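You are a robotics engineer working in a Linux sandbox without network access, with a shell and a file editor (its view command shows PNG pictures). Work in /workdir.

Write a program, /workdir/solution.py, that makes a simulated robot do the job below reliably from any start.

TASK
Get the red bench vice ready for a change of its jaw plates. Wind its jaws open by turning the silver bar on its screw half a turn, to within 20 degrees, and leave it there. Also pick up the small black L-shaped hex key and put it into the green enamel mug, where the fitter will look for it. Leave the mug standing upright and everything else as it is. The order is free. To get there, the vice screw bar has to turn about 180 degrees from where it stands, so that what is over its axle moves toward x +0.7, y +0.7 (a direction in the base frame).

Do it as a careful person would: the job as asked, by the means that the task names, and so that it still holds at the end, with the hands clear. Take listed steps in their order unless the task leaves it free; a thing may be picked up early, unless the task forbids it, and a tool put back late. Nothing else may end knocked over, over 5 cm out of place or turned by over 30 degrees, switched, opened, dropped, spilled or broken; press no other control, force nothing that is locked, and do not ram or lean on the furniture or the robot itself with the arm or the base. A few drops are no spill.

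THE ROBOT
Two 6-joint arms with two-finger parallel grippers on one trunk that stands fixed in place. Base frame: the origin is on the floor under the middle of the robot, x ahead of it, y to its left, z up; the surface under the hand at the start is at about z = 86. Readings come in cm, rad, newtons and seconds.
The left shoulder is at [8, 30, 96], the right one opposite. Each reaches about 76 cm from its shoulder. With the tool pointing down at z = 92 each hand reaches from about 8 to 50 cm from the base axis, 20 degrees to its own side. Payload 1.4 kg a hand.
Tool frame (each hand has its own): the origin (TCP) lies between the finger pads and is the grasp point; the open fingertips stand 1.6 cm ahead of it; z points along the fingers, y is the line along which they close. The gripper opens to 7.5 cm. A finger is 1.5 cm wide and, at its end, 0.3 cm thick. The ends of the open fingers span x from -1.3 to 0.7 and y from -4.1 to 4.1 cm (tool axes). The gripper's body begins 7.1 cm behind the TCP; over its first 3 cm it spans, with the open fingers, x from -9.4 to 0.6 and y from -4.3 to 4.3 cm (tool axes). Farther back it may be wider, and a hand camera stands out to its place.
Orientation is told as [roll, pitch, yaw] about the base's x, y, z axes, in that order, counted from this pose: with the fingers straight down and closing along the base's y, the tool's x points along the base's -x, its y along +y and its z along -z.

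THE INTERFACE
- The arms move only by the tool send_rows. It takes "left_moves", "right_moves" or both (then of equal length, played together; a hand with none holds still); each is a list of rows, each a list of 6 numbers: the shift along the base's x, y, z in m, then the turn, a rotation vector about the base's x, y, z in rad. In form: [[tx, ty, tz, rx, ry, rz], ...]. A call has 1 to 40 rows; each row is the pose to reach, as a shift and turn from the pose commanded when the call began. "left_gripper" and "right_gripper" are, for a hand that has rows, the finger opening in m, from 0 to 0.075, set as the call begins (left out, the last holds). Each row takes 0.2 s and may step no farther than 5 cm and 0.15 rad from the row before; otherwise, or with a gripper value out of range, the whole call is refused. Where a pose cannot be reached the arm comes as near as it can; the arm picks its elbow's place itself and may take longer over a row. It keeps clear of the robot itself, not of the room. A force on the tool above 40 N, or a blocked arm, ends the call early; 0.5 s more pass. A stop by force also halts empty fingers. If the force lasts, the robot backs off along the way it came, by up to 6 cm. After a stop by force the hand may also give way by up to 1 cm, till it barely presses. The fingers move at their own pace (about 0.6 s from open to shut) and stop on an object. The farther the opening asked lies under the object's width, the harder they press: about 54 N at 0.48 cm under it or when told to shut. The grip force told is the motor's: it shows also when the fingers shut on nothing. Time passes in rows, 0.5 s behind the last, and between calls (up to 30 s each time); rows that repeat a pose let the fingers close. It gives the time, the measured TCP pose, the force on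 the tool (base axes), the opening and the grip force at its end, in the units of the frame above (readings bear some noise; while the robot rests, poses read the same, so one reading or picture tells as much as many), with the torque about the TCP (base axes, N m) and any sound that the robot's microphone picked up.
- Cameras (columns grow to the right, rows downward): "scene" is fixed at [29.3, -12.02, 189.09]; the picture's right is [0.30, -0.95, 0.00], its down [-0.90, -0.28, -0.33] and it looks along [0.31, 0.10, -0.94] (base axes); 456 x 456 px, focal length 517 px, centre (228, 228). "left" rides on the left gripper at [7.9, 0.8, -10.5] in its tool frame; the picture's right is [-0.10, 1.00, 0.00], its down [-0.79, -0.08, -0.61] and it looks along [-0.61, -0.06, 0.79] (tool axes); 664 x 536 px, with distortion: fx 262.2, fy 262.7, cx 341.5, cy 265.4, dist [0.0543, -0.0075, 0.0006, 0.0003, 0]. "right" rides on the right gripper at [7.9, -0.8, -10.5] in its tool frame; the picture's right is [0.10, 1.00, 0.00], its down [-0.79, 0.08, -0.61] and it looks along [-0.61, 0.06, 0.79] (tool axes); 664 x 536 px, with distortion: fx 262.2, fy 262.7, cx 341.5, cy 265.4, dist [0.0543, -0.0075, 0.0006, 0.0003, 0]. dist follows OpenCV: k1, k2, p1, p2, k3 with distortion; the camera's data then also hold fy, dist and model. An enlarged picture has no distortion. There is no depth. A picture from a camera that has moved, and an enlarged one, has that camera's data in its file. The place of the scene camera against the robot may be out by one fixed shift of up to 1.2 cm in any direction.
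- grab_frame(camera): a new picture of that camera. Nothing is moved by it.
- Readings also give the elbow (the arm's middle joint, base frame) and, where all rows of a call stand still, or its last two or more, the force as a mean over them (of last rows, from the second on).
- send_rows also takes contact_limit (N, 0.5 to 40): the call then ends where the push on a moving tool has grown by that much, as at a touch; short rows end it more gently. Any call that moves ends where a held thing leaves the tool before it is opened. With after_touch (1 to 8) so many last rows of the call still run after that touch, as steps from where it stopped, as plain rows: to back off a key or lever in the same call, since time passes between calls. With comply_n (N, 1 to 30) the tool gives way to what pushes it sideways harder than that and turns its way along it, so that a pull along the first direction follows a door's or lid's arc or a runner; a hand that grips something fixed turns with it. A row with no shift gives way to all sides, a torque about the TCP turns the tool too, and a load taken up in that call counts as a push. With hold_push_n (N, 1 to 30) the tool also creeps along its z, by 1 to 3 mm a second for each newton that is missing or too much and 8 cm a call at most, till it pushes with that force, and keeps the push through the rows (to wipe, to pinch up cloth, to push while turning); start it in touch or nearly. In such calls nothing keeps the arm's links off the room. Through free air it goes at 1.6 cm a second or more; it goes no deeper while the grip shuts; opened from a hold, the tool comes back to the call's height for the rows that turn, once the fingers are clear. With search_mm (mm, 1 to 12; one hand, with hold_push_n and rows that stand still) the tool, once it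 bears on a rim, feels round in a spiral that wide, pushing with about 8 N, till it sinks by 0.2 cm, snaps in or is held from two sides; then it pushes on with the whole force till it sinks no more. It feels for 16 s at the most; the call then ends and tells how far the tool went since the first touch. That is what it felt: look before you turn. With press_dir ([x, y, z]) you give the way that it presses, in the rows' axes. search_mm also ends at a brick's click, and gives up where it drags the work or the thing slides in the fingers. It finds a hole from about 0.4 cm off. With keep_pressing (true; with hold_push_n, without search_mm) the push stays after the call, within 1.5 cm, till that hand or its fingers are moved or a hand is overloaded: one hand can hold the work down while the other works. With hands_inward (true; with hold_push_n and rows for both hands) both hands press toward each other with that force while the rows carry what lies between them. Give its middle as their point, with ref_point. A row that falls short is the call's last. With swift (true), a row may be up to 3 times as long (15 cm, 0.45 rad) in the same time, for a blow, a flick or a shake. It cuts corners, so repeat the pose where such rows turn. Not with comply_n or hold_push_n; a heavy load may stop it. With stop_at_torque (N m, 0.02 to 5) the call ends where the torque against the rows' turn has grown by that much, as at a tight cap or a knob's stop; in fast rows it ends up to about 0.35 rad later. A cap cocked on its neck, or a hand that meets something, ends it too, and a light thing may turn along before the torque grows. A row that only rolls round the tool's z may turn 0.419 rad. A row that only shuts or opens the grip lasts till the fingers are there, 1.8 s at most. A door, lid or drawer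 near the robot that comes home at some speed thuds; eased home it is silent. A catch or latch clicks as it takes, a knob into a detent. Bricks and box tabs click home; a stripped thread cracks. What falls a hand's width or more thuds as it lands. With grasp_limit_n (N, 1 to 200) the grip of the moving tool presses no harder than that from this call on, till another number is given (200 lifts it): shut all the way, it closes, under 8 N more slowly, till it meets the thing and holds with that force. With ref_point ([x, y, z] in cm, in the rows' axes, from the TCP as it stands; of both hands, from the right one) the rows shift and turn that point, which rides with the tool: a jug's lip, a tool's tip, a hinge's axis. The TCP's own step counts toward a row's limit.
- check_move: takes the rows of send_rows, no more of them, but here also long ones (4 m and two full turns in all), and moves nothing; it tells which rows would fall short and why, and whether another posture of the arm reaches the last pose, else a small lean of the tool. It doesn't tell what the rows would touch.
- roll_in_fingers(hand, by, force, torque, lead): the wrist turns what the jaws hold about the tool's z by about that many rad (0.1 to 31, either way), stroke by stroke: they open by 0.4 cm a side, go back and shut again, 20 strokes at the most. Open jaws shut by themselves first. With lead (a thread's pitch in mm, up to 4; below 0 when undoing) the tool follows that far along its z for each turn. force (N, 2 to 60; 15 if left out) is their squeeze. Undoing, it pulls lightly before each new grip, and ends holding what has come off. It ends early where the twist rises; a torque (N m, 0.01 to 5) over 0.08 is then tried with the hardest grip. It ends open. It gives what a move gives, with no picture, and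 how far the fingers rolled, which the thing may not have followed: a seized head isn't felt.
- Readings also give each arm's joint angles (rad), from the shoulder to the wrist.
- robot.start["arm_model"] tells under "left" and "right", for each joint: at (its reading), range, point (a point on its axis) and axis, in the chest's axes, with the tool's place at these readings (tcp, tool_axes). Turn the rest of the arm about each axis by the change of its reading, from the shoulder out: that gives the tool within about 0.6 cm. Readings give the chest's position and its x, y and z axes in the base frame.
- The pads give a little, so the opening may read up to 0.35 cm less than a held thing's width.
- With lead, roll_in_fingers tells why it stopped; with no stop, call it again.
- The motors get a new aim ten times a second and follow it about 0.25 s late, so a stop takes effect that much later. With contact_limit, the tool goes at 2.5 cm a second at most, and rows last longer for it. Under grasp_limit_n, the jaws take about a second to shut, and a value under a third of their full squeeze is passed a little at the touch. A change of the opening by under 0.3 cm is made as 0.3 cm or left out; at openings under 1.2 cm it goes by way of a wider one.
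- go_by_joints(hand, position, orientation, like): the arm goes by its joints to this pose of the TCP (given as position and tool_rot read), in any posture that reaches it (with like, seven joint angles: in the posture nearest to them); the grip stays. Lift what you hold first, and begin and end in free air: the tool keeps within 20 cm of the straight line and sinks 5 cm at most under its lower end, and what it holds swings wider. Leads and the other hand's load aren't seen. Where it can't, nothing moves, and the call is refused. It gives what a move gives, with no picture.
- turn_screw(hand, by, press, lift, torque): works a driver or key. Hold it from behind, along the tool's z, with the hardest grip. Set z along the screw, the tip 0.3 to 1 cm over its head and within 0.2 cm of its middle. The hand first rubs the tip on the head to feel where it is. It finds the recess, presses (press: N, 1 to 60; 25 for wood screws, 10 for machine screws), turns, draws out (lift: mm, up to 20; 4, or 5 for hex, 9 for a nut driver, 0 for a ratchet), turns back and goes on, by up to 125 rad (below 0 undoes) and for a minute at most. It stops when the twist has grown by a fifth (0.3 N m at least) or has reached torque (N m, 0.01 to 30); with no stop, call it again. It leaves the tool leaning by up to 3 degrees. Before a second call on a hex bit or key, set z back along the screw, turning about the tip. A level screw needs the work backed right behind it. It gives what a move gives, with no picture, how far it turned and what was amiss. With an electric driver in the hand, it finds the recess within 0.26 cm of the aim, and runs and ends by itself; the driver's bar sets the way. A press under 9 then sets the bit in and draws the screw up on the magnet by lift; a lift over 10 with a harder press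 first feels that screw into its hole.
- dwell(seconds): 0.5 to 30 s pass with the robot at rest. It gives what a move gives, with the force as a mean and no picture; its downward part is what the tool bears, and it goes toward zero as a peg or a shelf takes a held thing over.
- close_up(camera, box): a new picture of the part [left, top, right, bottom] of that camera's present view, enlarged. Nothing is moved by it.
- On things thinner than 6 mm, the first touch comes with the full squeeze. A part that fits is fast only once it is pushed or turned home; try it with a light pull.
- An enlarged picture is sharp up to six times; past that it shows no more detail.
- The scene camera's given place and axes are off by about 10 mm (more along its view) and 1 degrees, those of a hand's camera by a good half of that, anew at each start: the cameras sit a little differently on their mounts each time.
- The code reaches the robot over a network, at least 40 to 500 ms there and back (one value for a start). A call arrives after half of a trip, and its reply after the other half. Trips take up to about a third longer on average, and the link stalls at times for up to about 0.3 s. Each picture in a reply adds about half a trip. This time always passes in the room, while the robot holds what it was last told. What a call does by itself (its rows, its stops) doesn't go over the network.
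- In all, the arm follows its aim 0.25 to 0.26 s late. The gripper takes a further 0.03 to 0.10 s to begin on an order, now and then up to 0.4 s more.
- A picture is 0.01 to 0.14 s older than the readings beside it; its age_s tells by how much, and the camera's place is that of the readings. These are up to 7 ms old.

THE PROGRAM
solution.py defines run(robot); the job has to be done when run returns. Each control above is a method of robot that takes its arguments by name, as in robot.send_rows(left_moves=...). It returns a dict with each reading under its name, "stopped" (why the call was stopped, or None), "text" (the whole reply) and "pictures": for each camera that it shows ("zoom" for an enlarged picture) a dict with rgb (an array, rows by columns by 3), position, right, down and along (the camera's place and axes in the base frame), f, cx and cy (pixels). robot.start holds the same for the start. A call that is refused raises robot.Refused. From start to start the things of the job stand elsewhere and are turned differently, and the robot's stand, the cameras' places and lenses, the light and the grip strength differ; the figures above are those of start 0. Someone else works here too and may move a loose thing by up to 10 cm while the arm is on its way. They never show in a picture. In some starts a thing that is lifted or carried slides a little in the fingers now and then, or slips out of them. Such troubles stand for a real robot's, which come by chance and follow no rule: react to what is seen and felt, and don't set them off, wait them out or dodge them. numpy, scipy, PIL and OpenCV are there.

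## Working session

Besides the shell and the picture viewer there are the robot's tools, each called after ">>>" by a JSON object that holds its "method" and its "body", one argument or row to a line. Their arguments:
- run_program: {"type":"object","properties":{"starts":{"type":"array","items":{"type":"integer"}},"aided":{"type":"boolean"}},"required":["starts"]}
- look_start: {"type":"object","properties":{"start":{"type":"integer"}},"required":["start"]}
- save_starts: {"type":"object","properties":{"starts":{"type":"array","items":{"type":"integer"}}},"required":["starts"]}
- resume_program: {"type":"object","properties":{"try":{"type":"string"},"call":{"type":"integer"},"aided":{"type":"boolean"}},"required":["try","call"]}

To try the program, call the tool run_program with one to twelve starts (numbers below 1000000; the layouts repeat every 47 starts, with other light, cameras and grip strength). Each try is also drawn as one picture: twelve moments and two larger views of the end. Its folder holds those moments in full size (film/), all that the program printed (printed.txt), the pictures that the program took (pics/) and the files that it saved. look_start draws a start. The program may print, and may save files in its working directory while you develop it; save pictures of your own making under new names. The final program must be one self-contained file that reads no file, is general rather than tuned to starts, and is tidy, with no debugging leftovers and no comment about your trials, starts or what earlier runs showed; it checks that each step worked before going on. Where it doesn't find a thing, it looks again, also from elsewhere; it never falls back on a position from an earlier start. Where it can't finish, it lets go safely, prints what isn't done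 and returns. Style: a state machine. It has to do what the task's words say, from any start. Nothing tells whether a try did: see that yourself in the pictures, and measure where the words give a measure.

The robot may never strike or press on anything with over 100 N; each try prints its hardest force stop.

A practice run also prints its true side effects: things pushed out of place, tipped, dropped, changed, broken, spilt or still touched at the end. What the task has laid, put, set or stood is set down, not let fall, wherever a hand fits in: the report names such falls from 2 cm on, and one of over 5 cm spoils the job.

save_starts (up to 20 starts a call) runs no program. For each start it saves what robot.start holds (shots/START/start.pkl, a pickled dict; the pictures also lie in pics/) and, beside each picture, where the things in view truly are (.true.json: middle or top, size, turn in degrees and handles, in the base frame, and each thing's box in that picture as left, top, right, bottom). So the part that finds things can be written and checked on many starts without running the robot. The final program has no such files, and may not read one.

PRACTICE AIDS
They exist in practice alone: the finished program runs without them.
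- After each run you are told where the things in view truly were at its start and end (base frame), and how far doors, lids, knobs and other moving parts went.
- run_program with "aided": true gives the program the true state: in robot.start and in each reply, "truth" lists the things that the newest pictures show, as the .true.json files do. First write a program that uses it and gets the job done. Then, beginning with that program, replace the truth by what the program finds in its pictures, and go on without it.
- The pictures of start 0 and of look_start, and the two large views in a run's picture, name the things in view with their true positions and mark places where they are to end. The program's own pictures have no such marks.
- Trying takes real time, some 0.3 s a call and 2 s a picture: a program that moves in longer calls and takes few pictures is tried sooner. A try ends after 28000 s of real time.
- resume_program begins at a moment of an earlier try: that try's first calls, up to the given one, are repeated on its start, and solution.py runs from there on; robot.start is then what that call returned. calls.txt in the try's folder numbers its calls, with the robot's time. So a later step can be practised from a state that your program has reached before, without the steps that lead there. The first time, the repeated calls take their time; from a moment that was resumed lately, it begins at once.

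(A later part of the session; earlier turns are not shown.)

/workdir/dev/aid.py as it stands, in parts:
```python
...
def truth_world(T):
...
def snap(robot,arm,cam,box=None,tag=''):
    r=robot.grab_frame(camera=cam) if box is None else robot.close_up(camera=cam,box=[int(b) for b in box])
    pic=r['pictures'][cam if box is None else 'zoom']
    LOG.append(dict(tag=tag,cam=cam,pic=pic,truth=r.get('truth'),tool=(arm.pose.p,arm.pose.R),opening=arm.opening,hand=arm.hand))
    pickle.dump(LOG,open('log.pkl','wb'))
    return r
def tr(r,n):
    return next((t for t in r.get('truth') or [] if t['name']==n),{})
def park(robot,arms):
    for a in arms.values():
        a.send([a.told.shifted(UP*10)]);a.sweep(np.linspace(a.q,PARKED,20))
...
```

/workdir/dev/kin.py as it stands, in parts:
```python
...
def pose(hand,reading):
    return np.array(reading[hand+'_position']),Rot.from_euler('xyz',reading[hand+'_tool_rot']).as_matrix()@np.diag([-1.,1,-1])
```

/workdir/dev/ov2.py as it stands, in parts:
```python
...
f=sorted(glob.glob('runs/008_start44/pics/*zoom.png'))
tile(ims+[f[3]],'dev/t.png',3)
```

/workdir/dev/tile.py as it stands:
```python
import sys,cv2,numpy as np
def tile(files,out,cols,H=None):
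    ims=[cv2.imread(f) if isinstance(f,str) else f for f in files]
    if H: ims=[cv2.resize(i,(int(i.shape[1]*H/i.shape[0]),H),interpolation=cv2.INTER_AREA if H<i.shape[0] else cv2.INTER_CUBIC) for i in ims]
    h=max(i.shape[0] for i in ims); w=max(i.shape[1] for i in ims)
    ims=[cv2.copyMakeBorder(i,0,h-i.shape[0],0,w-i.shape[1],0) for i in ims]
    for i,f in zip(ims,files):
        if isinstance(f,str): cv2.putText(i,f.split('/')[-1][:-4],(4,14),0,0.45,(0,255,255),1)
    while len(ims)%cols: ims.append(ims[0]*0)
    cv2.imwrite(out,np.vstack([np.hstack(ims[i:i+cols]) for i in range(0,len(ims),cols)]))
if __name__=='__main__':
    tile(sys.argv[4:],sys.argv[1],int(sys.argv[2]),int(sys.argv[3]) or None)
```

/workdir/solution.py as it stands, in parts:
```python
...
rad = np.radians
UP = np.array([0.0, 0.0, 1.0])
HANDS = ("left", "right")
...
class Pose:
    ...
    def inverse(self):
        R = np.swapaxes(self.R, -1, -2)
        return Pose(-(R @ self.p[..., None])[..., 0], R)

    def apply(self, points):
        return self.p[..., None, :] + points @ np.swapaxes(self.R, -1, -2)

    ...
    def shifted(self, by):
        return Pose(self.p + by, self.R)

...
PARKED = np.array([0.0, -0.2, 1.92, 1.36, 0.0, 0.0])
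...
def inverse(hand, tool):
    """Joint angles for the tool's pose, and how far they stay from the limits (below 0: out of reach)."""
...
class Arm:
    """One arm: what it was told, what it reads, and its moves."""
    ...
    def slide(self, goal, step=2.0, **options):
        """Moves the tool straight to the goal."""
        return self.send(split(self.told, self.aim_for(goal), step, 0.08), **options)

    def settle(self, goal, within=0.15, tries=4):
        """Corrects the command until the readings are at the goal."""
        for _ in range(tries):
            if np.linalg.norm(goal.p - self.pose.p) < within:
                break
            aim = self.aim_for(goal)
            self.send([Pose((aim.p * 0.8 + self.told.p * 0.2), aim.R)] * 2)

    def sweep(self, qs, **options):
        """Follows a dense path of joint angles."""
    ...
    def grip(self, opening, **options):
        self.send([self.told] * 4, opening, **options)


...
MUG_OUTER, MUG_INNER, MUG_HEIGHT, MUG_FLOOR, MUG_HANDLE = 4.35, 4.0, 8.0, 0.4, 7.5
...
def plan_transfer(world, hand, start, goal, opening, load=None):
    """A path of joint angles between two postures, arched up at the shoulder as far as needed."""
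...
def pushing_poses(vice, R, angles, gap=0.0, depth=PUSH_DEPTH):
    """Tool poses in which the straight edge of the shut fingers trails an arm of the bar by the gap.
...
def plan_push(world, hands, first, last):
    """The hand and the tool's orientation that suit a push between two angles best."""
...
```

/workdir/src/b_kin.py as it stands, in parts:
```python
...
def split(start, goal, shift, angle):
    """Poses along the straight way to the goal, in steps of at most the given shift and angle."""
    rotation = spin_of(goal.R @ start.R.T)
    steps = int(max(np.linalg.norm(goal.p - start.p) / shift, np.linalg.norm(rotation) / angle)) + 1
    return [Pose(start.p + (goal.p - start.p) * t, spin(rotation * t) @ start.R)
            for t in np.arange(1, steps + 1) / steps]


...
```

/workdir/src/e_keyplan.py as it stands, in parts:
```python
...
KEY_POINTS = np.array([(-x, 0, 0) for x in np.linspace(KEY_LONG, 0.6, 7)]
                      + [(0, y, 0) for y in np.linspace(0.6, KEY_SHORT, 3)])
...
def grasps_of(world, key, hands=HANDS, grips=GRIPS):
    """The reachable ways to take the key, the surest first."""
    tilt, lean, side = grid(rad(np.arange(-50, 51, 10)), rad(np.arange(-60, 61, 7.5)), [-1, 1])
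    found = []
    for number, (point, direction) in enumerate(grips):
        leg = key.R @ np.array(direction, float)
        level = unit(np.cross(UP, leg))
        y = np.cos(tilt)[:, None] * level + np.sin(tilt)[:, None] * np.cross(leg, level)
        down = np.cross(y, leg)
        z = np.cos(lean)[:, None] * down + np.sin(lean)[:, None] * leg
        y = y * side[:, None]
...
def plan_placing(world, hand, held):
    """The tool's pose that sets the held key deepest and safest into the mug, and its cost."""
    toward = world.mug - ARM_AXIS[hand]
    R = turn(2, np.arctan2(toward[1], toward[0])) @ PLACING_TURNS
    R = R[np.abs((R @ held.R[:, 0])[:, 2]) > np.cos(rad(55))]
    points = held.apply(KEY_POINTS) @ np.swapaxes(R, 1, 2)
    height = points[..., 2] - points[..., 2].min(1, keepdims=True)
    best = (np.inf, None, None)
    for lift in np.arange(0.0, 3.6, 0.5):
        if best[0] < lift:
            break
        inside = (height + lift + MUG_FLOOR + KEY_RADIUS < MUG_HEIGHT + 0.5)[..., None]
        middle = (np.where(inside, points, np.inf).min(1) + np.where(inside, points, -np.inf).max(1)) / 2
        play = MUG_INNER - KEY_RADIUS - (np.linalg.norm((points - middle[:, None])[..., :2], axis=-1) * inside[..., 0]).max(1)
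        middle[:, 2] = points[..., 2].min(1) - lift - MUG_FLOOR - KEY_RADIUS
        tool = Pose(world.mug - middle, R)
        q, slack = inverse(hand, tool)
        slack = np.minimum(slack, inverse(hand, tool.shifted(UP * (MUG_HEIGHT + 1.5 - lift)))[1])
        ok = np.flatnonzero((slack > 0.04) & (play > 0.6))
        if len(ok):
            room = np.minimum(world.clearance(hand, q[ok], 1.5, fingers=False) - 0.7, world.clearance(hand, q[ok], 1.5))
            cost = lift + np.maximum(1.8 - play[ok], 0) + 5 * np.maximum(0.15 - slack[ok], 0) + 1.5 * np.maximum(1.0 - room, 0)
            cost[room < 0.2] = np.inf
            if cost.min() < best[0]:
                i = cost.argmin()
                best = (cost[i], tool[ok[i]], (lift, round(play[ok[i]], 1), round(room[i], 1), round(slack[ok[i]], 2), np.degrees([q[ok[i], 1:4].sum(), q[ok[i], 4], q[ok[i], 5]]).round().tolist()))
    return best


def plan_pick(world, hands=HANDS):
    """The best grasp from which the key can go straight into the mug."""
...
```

>>> {"method": "run_program", "body": {
  "starts": [7,28,20],
  "aided": true
}}

```text
start 7: the program ran to its end; ended at 40 s after 32 calls; force stops 0; side effects: none; picture: runs/011_start7/film.png
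truly, at the start (base frame, cm): vice screw bar middle [61.5, 2.1, 90.6], turned to 0.0 degrees (shut 0.0, open 200.0); hex key middle [54.5, -20.5, 87.0], turned -51.0 degrees; mug top [74.9, -36.7, 86.4], turned -122.0 degrees; hardness sample middle [54.4, -20.5, 86.7], turned -45.0 degrees; shop rag middle [54.8, -43.5, 86.3], its own corners [[44.9, -45.5, 86.1], [45.4, -45.9, 86.3], [45.6, -45.7, 86.4], [45.5, -45.1, 86.6]], 27% lying open; drills drawer middle [64.9, -29.5, 73.1], slid to 0.0 (shut 0.0, open 41.6); enamel mug middle [74.1, -38.0, 90.0], turned -122.0 degrees; vice jaw middle [66.8, -3.2, 93.0], slid to 0.0 (shut 0.0, open 8.0)
truly, at the end (base frame, cm): vice screw bar middle [61.5, 2.1, 90.6], turned to 0.0 degrees (shut 0.0, open 200.0); hex key middle [73.8, -35.9, 91.1], turned -35.0 degrees; enamel mug middle [74.0, -37.7, 90.0], turned -120.0 degrees; hardened punch middle [87.7, -24.0, 88.5], turned -45.0 degrees; shop rag middle [54.8, -43.5, 86.3], its own corners [[44.9, -45.5, 86.1], [45.4, -45.9, 86.3], [45.6, -45.7, 86.4], [45.5, -45.1, 86.6]], 27% lying open; hardness sample middle [54.4, -20.5, 86.7], turned -45.0 degrees; drills drawer middle [64.9, -29.5, 73.1], slid to 0.0 (shut 0.0, open 41.6); vice jaw middle [66.8, -3.2, 93.0], slid to 0.0 (shut 0.0, open 8.0); hammer middle [76.7, -62.6, 87.6], turned -125.0 degrees; safety goggles middle [92.6, -62.2, 137.5], turned 45.0 degrees
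truly, parts that move: vice screw bar turns from 0 (shut) to 200 (open) degrees: 0 at the start, 0 to 0 on the way, 0 at the end; drills drawer slides from 0 (shut) to 416 (open) mm: 0 at the start, 0 to 0 on the way, 0 at the end; vice jaw slides from 0 (shut) to 80 (open) mm: 0 at the start, 0 to 0 on the way, 0 at the end
right (0, 0, 7, np.int64(-1), np.float64(6.2)) (np.float64(0.0), np.float64(2.1), np.float64(1.3), np.float64(0.32), [105.0, -19.0, -1.0])
err [ 0.06  0.05 -0.07] [-4.4 -0.6  0.1]
   key {'centre': [54.5, -20.5, 87.0], 'yaw': -51.0, 'tilt': 27, 'foot_top_z': [85.9, 88.1], 'handles': [[52.9, -20.6, 87.7]]}
width 0.4 55.5
   key {'centre': [54.4, -20.7, 87.0], 'yaw': -53.0, 'tilt': 29, 'foot_top_z': [85.8, 88.2], 'handles': [[52.8, -20.7, 87.7]]}
   key {'centre': [53.9, -20.9, 90.8], 'yaw': -53.0, 'tilt': 31, 'foot_top_z': [89.6, 92.0], 'handles': [[52.3, -20.9, 91.6]]}
width 0.4
   key {'centre': [75.5, -36.2, 100.4], 'yaw': 148.0, 'tilt': 86, 'foot_top_z': [95.5, 105.4], 'handles': [[74.7, -35.1, 101.6]]}
width 0.4
False err [-0.05  0.05  9.46] [-16.2   1.9  -3.4]
   key {'centre': [75.4, -36.2, 100.4], 'yaw': 149.0, 'tilt': 86, 'foot_top_z': [95.4, 105.4], 'handles': [[74.6, -35.1, 101.6]]}
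   key {'centre': [73.8, -35.9, 91.1], 'yaw': -35.0, 'tilt': 97, 'foot_top_z': [86.1, 96.2], 'handles': [[72.8, -34.5, 91.5]]}
   key {'centre': [73.8, -35.9, 91.1], 'yaw': -35.0, 'tilt': 97, 'foot_top_z': [86.1, 96.2], 'handles': [[72.8, -34.5, 91.5]]}

start 28: the program ran to its end; ended at 39 s after 34 calls; force stops 0; side effects: none; picture: runs/011_start28/film.png
truly, at the start (base frame, cm): vice screw bar middle [42.0, 10.0, 90.6], turned to 0.0 degrees (shut 0.0, open 200.0); hex key middle [50.7, -10.9, 87.0], turned -6.0 degrees; mug top [74.3, -5.9, 86.4], turned 149.0 degrees; hardness sample middle [50.7, -11.0, 86.7], turned 0.0 degrees; vice jaw middle [49.5, 10.0, 93.0], slid to 0.0 (shut 0.0, open 8.0); shop rag middle [69.5, -27.0, 86.3], its own corners [[64.0, -35.4, 86.1], [64.6, -35.4, 86.3], [64.6, -35.1, 86.4], [64.1, -34.7, 86.6]], 27% lying open; drills drawer middle [66.8, -10.0, 73.1], slid to 0.0 (shut 0.0, open 41.6); swarf-coated parallel middle [56.5, -63.0, 87.2], turned -94.0 degrees; swarf-coated parallel middle [63.5, -63.0, 87.2], turned -86.0 degrees; enamel mug middle [73.0, -5.1, 90.0], turned 149.0 degrees; hardened punch middle [76.7, 10.0, 88.5], turned 0.0 degrees
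truly, at the end (base frame, cm): vice screw bar middle [42.0, 10.0, 90.6], turned to 0.0 degrees (shut 0.0, open 200.0); hex key middle [73.5, -5.5, 91.0], turned -97.0 degrees; mug top [74.3, -5.9, 86.4], turned 148.0 degrees; enamel mug middle [73.0, -5.1, 90.0], turned 148.0 degrees; shop rag middle [69.5, -27.0, 86.3], its own corners [[64.0, -35.4, 86.1], [64.6, -35.4, 86.3], [64.6, -35.1, 86.4], [64.1, -34.7, 86.6]], 27% lying open; hardened punch middle [76.7, 10.0, 88.5], turned 0.0 degrees; hardness sample middle [50.7, -11.0, 86.7], turned 0.0 degrees; drills drawer middle [66.8, -10.0, 73.1], slid to 0.0 (shut 0.0, open 41.6); vice jaw middle [49.5, 10.0, 93.0], slid to 0.0 (shut 0.0, open 8.0); hammer middle [98.5, -25.0, 87.6], turned -80.0 degrees
truly, parts that move: vice screw bar turns from 0 (shut) to 200 (open) degrees: 0 at the start, 0 to 0 on the way, 0 at the end; vice jaw slides from 0 (shut) to 80 (open) mm: 0 at the start, 0 to 0 on the way, 0 at the end; drills drawer slides from 0 (shut) to 416 (open) mm: 0 at the start, 0 to 0 on the way, 0 at the end
right (0, 0, 38, np.int64(1), np.float64(6.9)) (np.float64(1.5), np.float64(2.0), np.float64(1.0), np.float64(0.19), [121.0, 20.0, -107.0])
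err [-0.06 -0.11 -0.17] [-2.9 -1.3 -0.2]
   key {'centre': [50.8, -11.0, 87.0], 'yaw': 0.0, 'tilt': 28, 'foot_top_z': [85.9, 88.1], 'handles': [[49.8, -12.4, 87.7]]}
width 0.34 55.0
   key {'centre': [51.1, -12.2, 87.0], 'yaw': -5.0, 'tilt': 34, 'foot_top_z': [85.6, 88.4], 'handles': [[50.0, -13.4, 87.8]]}
   key {'centre': [49.8, -12.4, 90.4], 'yaw': -5.0, 'tilt': 34, 'foot_top_z': [89.1, 91.7], 'handles': [[48.8, -13.6, 91.3]]}
width 0.34
   key {'centre': [71.9, -7.5, 96.9], 'yaw': 74.0, 'tilt': 99, 'foot_top_z': [92.3, 101.5], 'handles': [[71.7, -7.1, 98.6]]}
width 0.28
False err [-0.06  0.17  7.61] [-3.8 -2.2 -1.4]
   key {'centre': [71.9, -7.5, 96.4], 'yaw': 74.0, 'tilt': 99, 'foot_top_z': [91.8, 101.0], 'handles': [[71.7, -7.1, 98.1]]}
   key {'centre': [73.5, -5.5, 91.0], 'yaw': -97.0, 'tilt': 94, 'foot_top_z': [86.0, 96.1], 'handles': [[73.9, -3.8, 91.2]]}
   key {'centre': [73.5, -5.5, 91.0], 'yaw': -97.0, 'tilt': 94, 'foot_top_z': [86.0, 96.1], 'handles': [[73.9, -3.8, 91.2]]}

start 20: the program ran to its end; ended at 34 s after 33 calls; force stops 0; side effects: none; picture: runs/011_start20/film.png
truly, at the start (base frame, cm): vice screw bar middle [50.0, -13.0, 90.6], turned to 0.0 degrees (shut 0.0, open 200.0); hex key middle [64.3, 4.0, 87.0], turned 84.0 degrees; mug top [55.8, 31.4, 86.4], turned 156.0 degrees; hardened punch middle [43.4, 30.0, 88.5], turned 90.0 degrees; enamel mug middle [54.4, 32.0, 90.0], turned 156.0 degrees; vice jaw middle [50.0, -5.5, 93.0], slid to 0.0 (shut 0.0, open 8.0); hardness sample middle [64.4, 4.0, 86.7], turned 90.0 degrees; drills drawer middle [70.0, 11.8, 73.1], slid to 0.0 (shut 0.0, open 41.6)
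truly, at the end (base frame, cm): vice screw bar middle [50.0, -13.0, 90.6], turned to 0.0 degrees (shut 0.0, open 200.0); hex key middle [55.0, 31.8, 90.4], turned 27.0 degrees; mug top [55.8, 31.4, 86.4], turned 156.0 degrees; enamel mug middle [54.4, 32.0, 90.0], turned 156.0 degrees; hardness sample middle [64.4, 4.0, 86.7], turned 90.0 degrees; vice jaw middle [50.0, -5.5, 93.0], slid to 0.0 (shut 0.0, open 8.0); drills drawer middle [70.0, 11.8, 73.1], slid to 0.0 (shut 0.0, open 41.6); shop rag middle [87.0, 14.5, 86.3], its own corners [[95.4, 9.0, 86.1], [95.4, 9.6, 86.3], [95.1, 9.6, 86.4], [94.7, 9.1, 86.6]], 27% lying open; hammer middle [85.0, 43.5, 87.6], turned 10.0 degrees
truly, parts that move: vice screw bar turns from 0 (shut) to 200 (open) degrees: 0 at the start, 0 to 0 on the way, 0 at the end; vice jaw slides from 0 (shut) to 80 (open) mm: 0 at the start, 0 to 0 on the way, 0 at the end; drills drawer slides from 0 (shut) to 416 (open) mm: 0 at the start, 0 to 0 on the way, 0 at the end
left (2, 0, 15, np.int64(1), np.float64(2.5)) (np.float64(0.0), np.float64(1.8), np.float64(1.1), np.float64(0.79), [126.0, -42.0, 70.0])
err [ 0.28 -0.21  0.76] [-1.6 -0.8  8.2]
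   key {'centre': [64.3, 4.0, 87.0], 'yaw': 84.0, 'tilt': 27, 'foot_top_z': [85.9, 88.1], 'handles': [[65.6, 2.9, 87.7]]}
width 0.44 57.6
   key {'centre': [64.6, 3.4, 87.0], 'yaw': 85.0, 'tilt': 27, 'foot_top_z': [86.0, 88.1], 'handles': [[65.8, 2.3, 87.7]]}
   key {'centre': [62.5, 4.5, 87.1], 'yaw': 84.0, 'tilt': 24, 'foot_top_z': [86.1, 88.1], 'handles': [[63.8, 3.5, 87.7]]}
width 0.44
   key {'centre': [54.7, 32.2, 100.3], 'yaw': 21.0, 'tilt': 64, 'foot_top_z': [95.7, 105.0], 'handles': [[55.3, 31.0, 99.1]]}
width 0.44
True err [0.09 0.06 0.21] [-1.6 -0.2  2.7]
   key {'centre': [54.9, 32.3, 91.0], 'yaw': 21.0, 'tilt': 64, 'foot_top_z': [86.3, 95.6], 'handles': [[55.5, 31.1, 89.8]]}
   key {'centre': [55.0, 31.8, 90.4], 'yaw': 27.0, 'tilt': 60, 'foot_top_z': [86.3, 94.5], 'handles': [[55.4, 31.0, 88.8]]}
   key {'centre': [55.0, 31.8, 90.4], 'yaw': 27.0, 'tilt': 60, 'foot_top_z': [86.3, 94.5], 'handles': [[55.4, 31.0, 88.8]]}
```

```bash
cd /workdir && cat > dev/lv.py <<'E'
import sys,pickle,cv2,numpy as np
sys.path.insert(0,'dev')
from tile import tile
# usage: lv.py cols height tags(comma or all) runs...
cols,H,tags=int(sys.argv[1]),int(sys.argv[2]),sys.argv[3].split(',')
ims=[]
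for r in sys.argv[4:]:
    for n,e in enumerate(pickle.load(open(f'runs/{r}/log.pkl','rb'))):
        if tags==['all'] or e['tag'] in tags or str(n) in tags:
            im=np.ascontiguousarray(e['pic']['rgb'][...,::-1]);cv2.putText(im,f"{r} {n} {e['tag']}",(4,20),0,.7,(0,255,255),2);ims.append(im)
tile(ims,'dev/t.png',cols,H)
E
python3 dev/lv.py 4 390 look,atz,over,out 011_start7 011_start28 011_start20
```

```text
(no output)
```

View /workdir/dev/t.png

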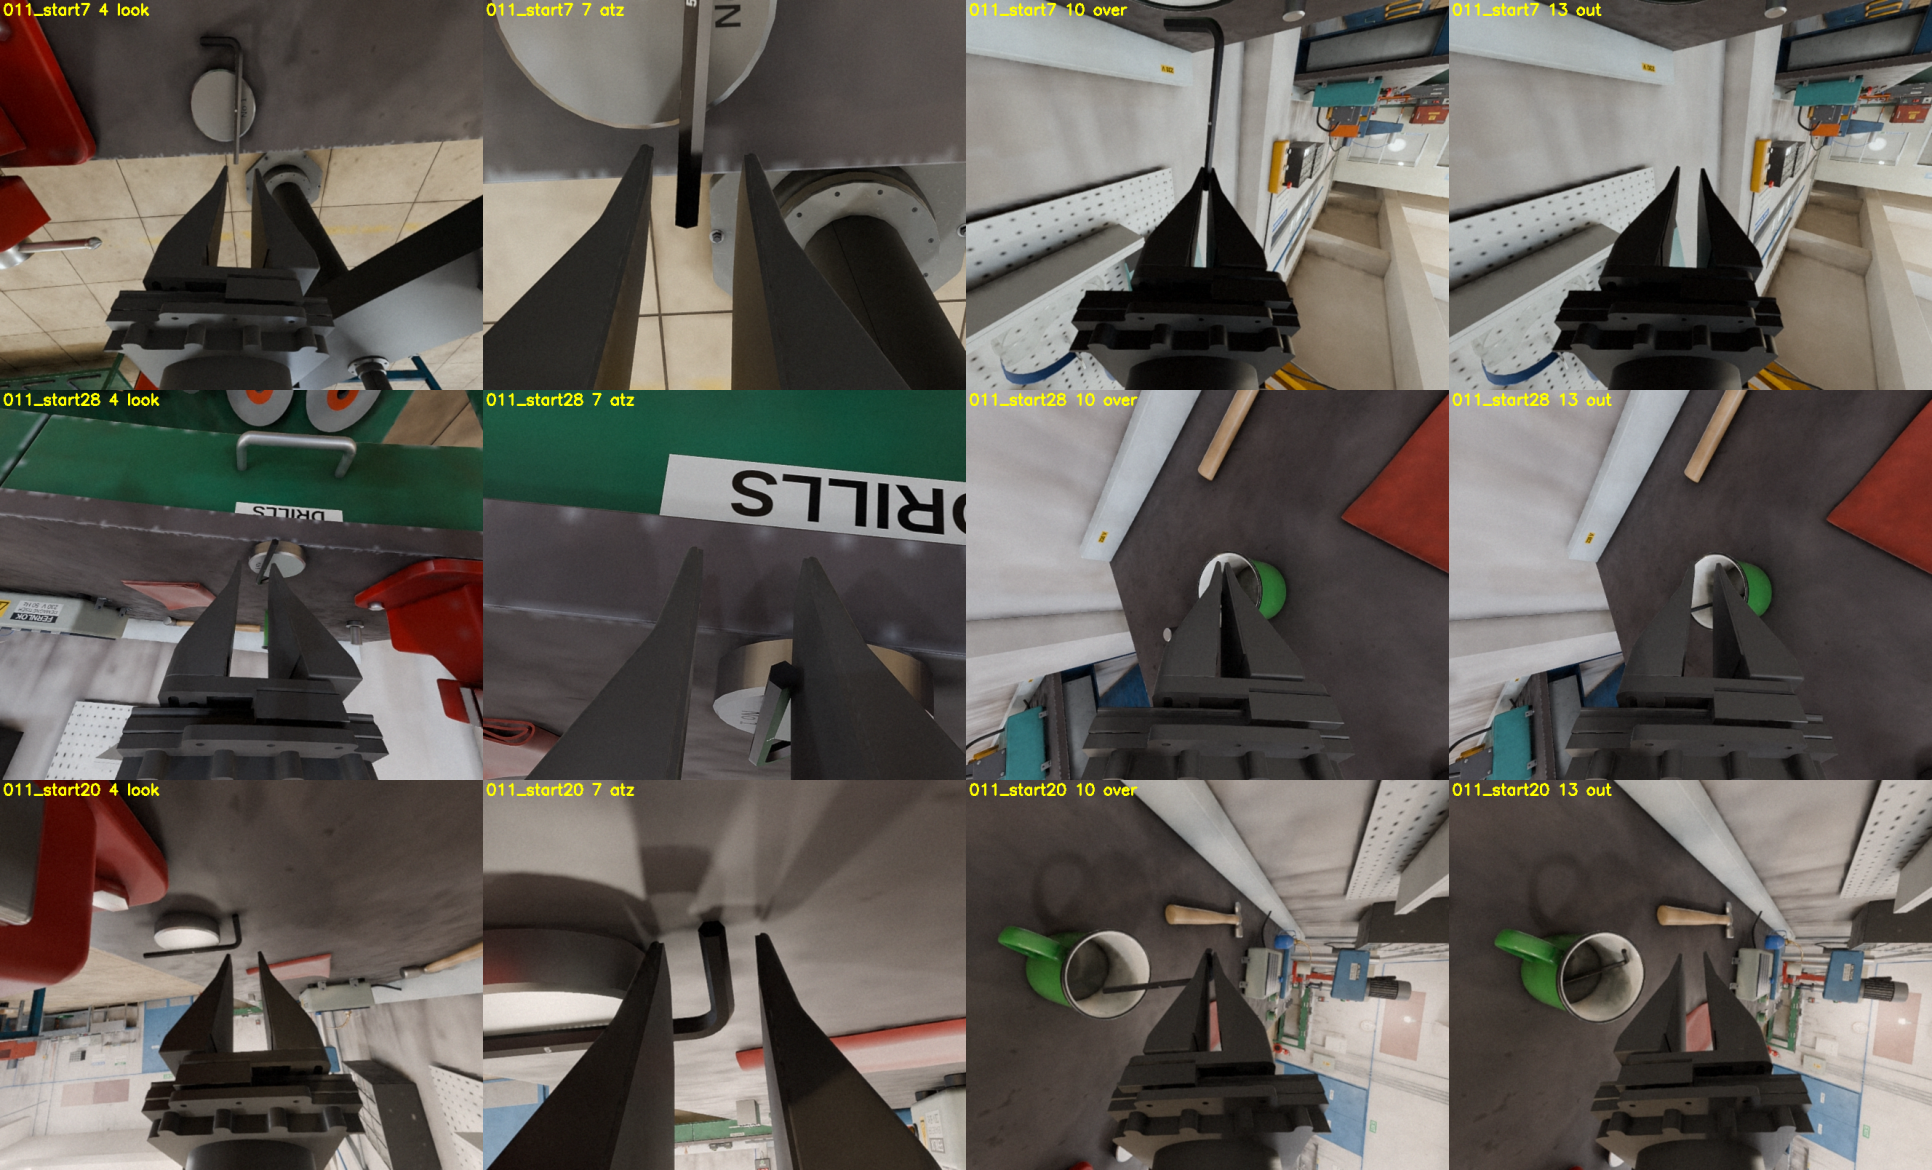

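```bash
cd /workdir && cat >> dev/aid.py <<'E'
MOVES=[]
_note=Arm.note
_send=Arm.send
def _logged(self,poses,opening=None,**o):
    before=(self.told.p,self.told.R);ok=_send(self,poses,opening,**o)
    MOVES.append(dict(hand=self.hand,before=before,told=(self.told.p,self.told.R),pose=(self.pose.p,self.pose.R),q=self.reply[self.hand+'_joint angles'],force=self.force,ok=ok,n=len(poses),t=self.reply['t'],last=(poses[-2].p,poses[-2].R) if len(poses)>1 else before))
    pickle.dump(MOVES,open('moves.pkl','wb'))
    return ok
Arm.send=_logged
def px(pic,P):
    d=np.array(P)-pic['position'];w=d@pic['along']
    return np.array([d@pic['right']/w*pic['f']+pic['cx'],d@pic['down']/w*pic['f']+pic['cy']])
def zoom_at(robot,a,cam,pic,P,half,tag):
    H,W=pic['rgb'].shape[:2];hw=half*W/H;c=px(pic,P);c=np.clip(c,[hw+1,half+1],[W-hw-1,H-half-1])
    return snap(robot,a,cam,[c[0]-hw,c[1]-half,c[0]+hw,c[1]+half],tag)
def show(r,tag=''):
    k=tr(r,'hex key');print(' ',tag,k.get('centre'),k.get('yaw'),k.get('foot_top_z'),tr(r,'mug').get('top'))
E
python3 - <<'E'
s=open('/workdir/src/e_keyplan.py').read()
s=s.replace("np.arange(-50, 51, 10)), rad(np.arange(-60, 61, 7.5))","np.arange(-60, 61, 10)), rad(np.arange(-67.5, 68, 7.5))").replace("np.arange(0.0, 3.6, 0.5)","np.arange(0.0, 5.6, 0.5)")
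open('/workdir/src/e_keyplan.py','w').write(s)
E
cat > dev/ex3.py <<'E'
def run(robot):
    arms={h:Arm(robot,h) for h in HANDS}
    for h in HANDS: snap(robot,arms[h],h,tag='start')
    park(robot,arms)
    r=snap(robot,arms['left'],'scene',tag='parked');TT=robot.start['truth']+r['truth'];w=truth_world(TT);sp=r['pictures']['scene']
    for n,P,h in(('vice',w.vice.p+w.vice.R[:,0]*7,70),('key',w.disc,38),('mug',None if w.mug is None else w.mug+UP*5,45)):
        if P is not None: zoom_at(robot,arms['left'],'scene',sp,P,h,n)
    hand,R=plan_push(w,HANDS,np.pi,np.pi+rad(75));a=arms[hand]
    out=pushing_poses(w.vice,R,np.pi,2.0,-5)
    a.sweep(plan_transfer(w,hand,a.q,inverse(hand,out)[0],0),opening=0);a.settle(out)
    snap(robot,a,hand,tag='bar')
    a.sweep(plan_transfer(w,hand,a.q,PARKED,0))
    if w.mug is None: return
    c,g,p=plan_pick(w)
    if g is None:
        G=grasps_of(w,w.key)
        if not G:return
        g=G[0]
    a=arms[g.hand];hand=g.hand;print(hand,*g.info)
    look=g.tool.shifted(UP*3-g.tool.R[:,2]*2)
    a.sweep(plan_transfer(w,hand,a.q,inverse(hand,look)[0],3),opening=3 if g.info[:2]==(0,0) else 2);a.settle(look)
    r=snap(robot,a,hand,tag='look');zoom_at(robot,a,hand,r['pictures'][hand],w.disc,130,'lookz');show(r,'look')
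    a.slide(g.tool,1.0);a.settle(g.tool)
    r=snap(robot,a,hand,tag='at');show(r,'at')
    a.grip(0)
    a.slide(look,1.0);a.settle(look);r=snap(robot,a,hand,tag='lifted');show(r,'lifted %.2f'%a.opening)
    if p is None or p[1] is None:return
    goal=p[1];over=goal.shifted(UP*(MUG_HEIGHT+1.5-p[2][0]))
    a.sweep(plan_transfer(w,hand,a.q,inverse(hand,over)[0],.5,g.held.apply(KEY_POINTS)));a.settle(over)
    r=snap(robot,a,hand,tag='over');r=zoom_at(robot,a,'scene',sp,w.mug+UP*9,60,'sover');show(r,'over %.2f'%a.opening)
    if a.opening<.2:
        snap(robot,a,'scene',tag='lost');return
    a.slide(goal,1.0)
    r=snap(robot,a,hand,tag='in');show(r,'in')
    a.grip(1.5);a.slide(over)
    a.sweep(plan_transfer(w,hand,a.q,PARKED,1.5));zoom_at(robot,a,'scene',sp,w.mug+UP*5,45,'end')
E
cat src/[a-e]_*.py dev/aid.py dev/ex3.py > solution.py
```

```text
(no output)
```

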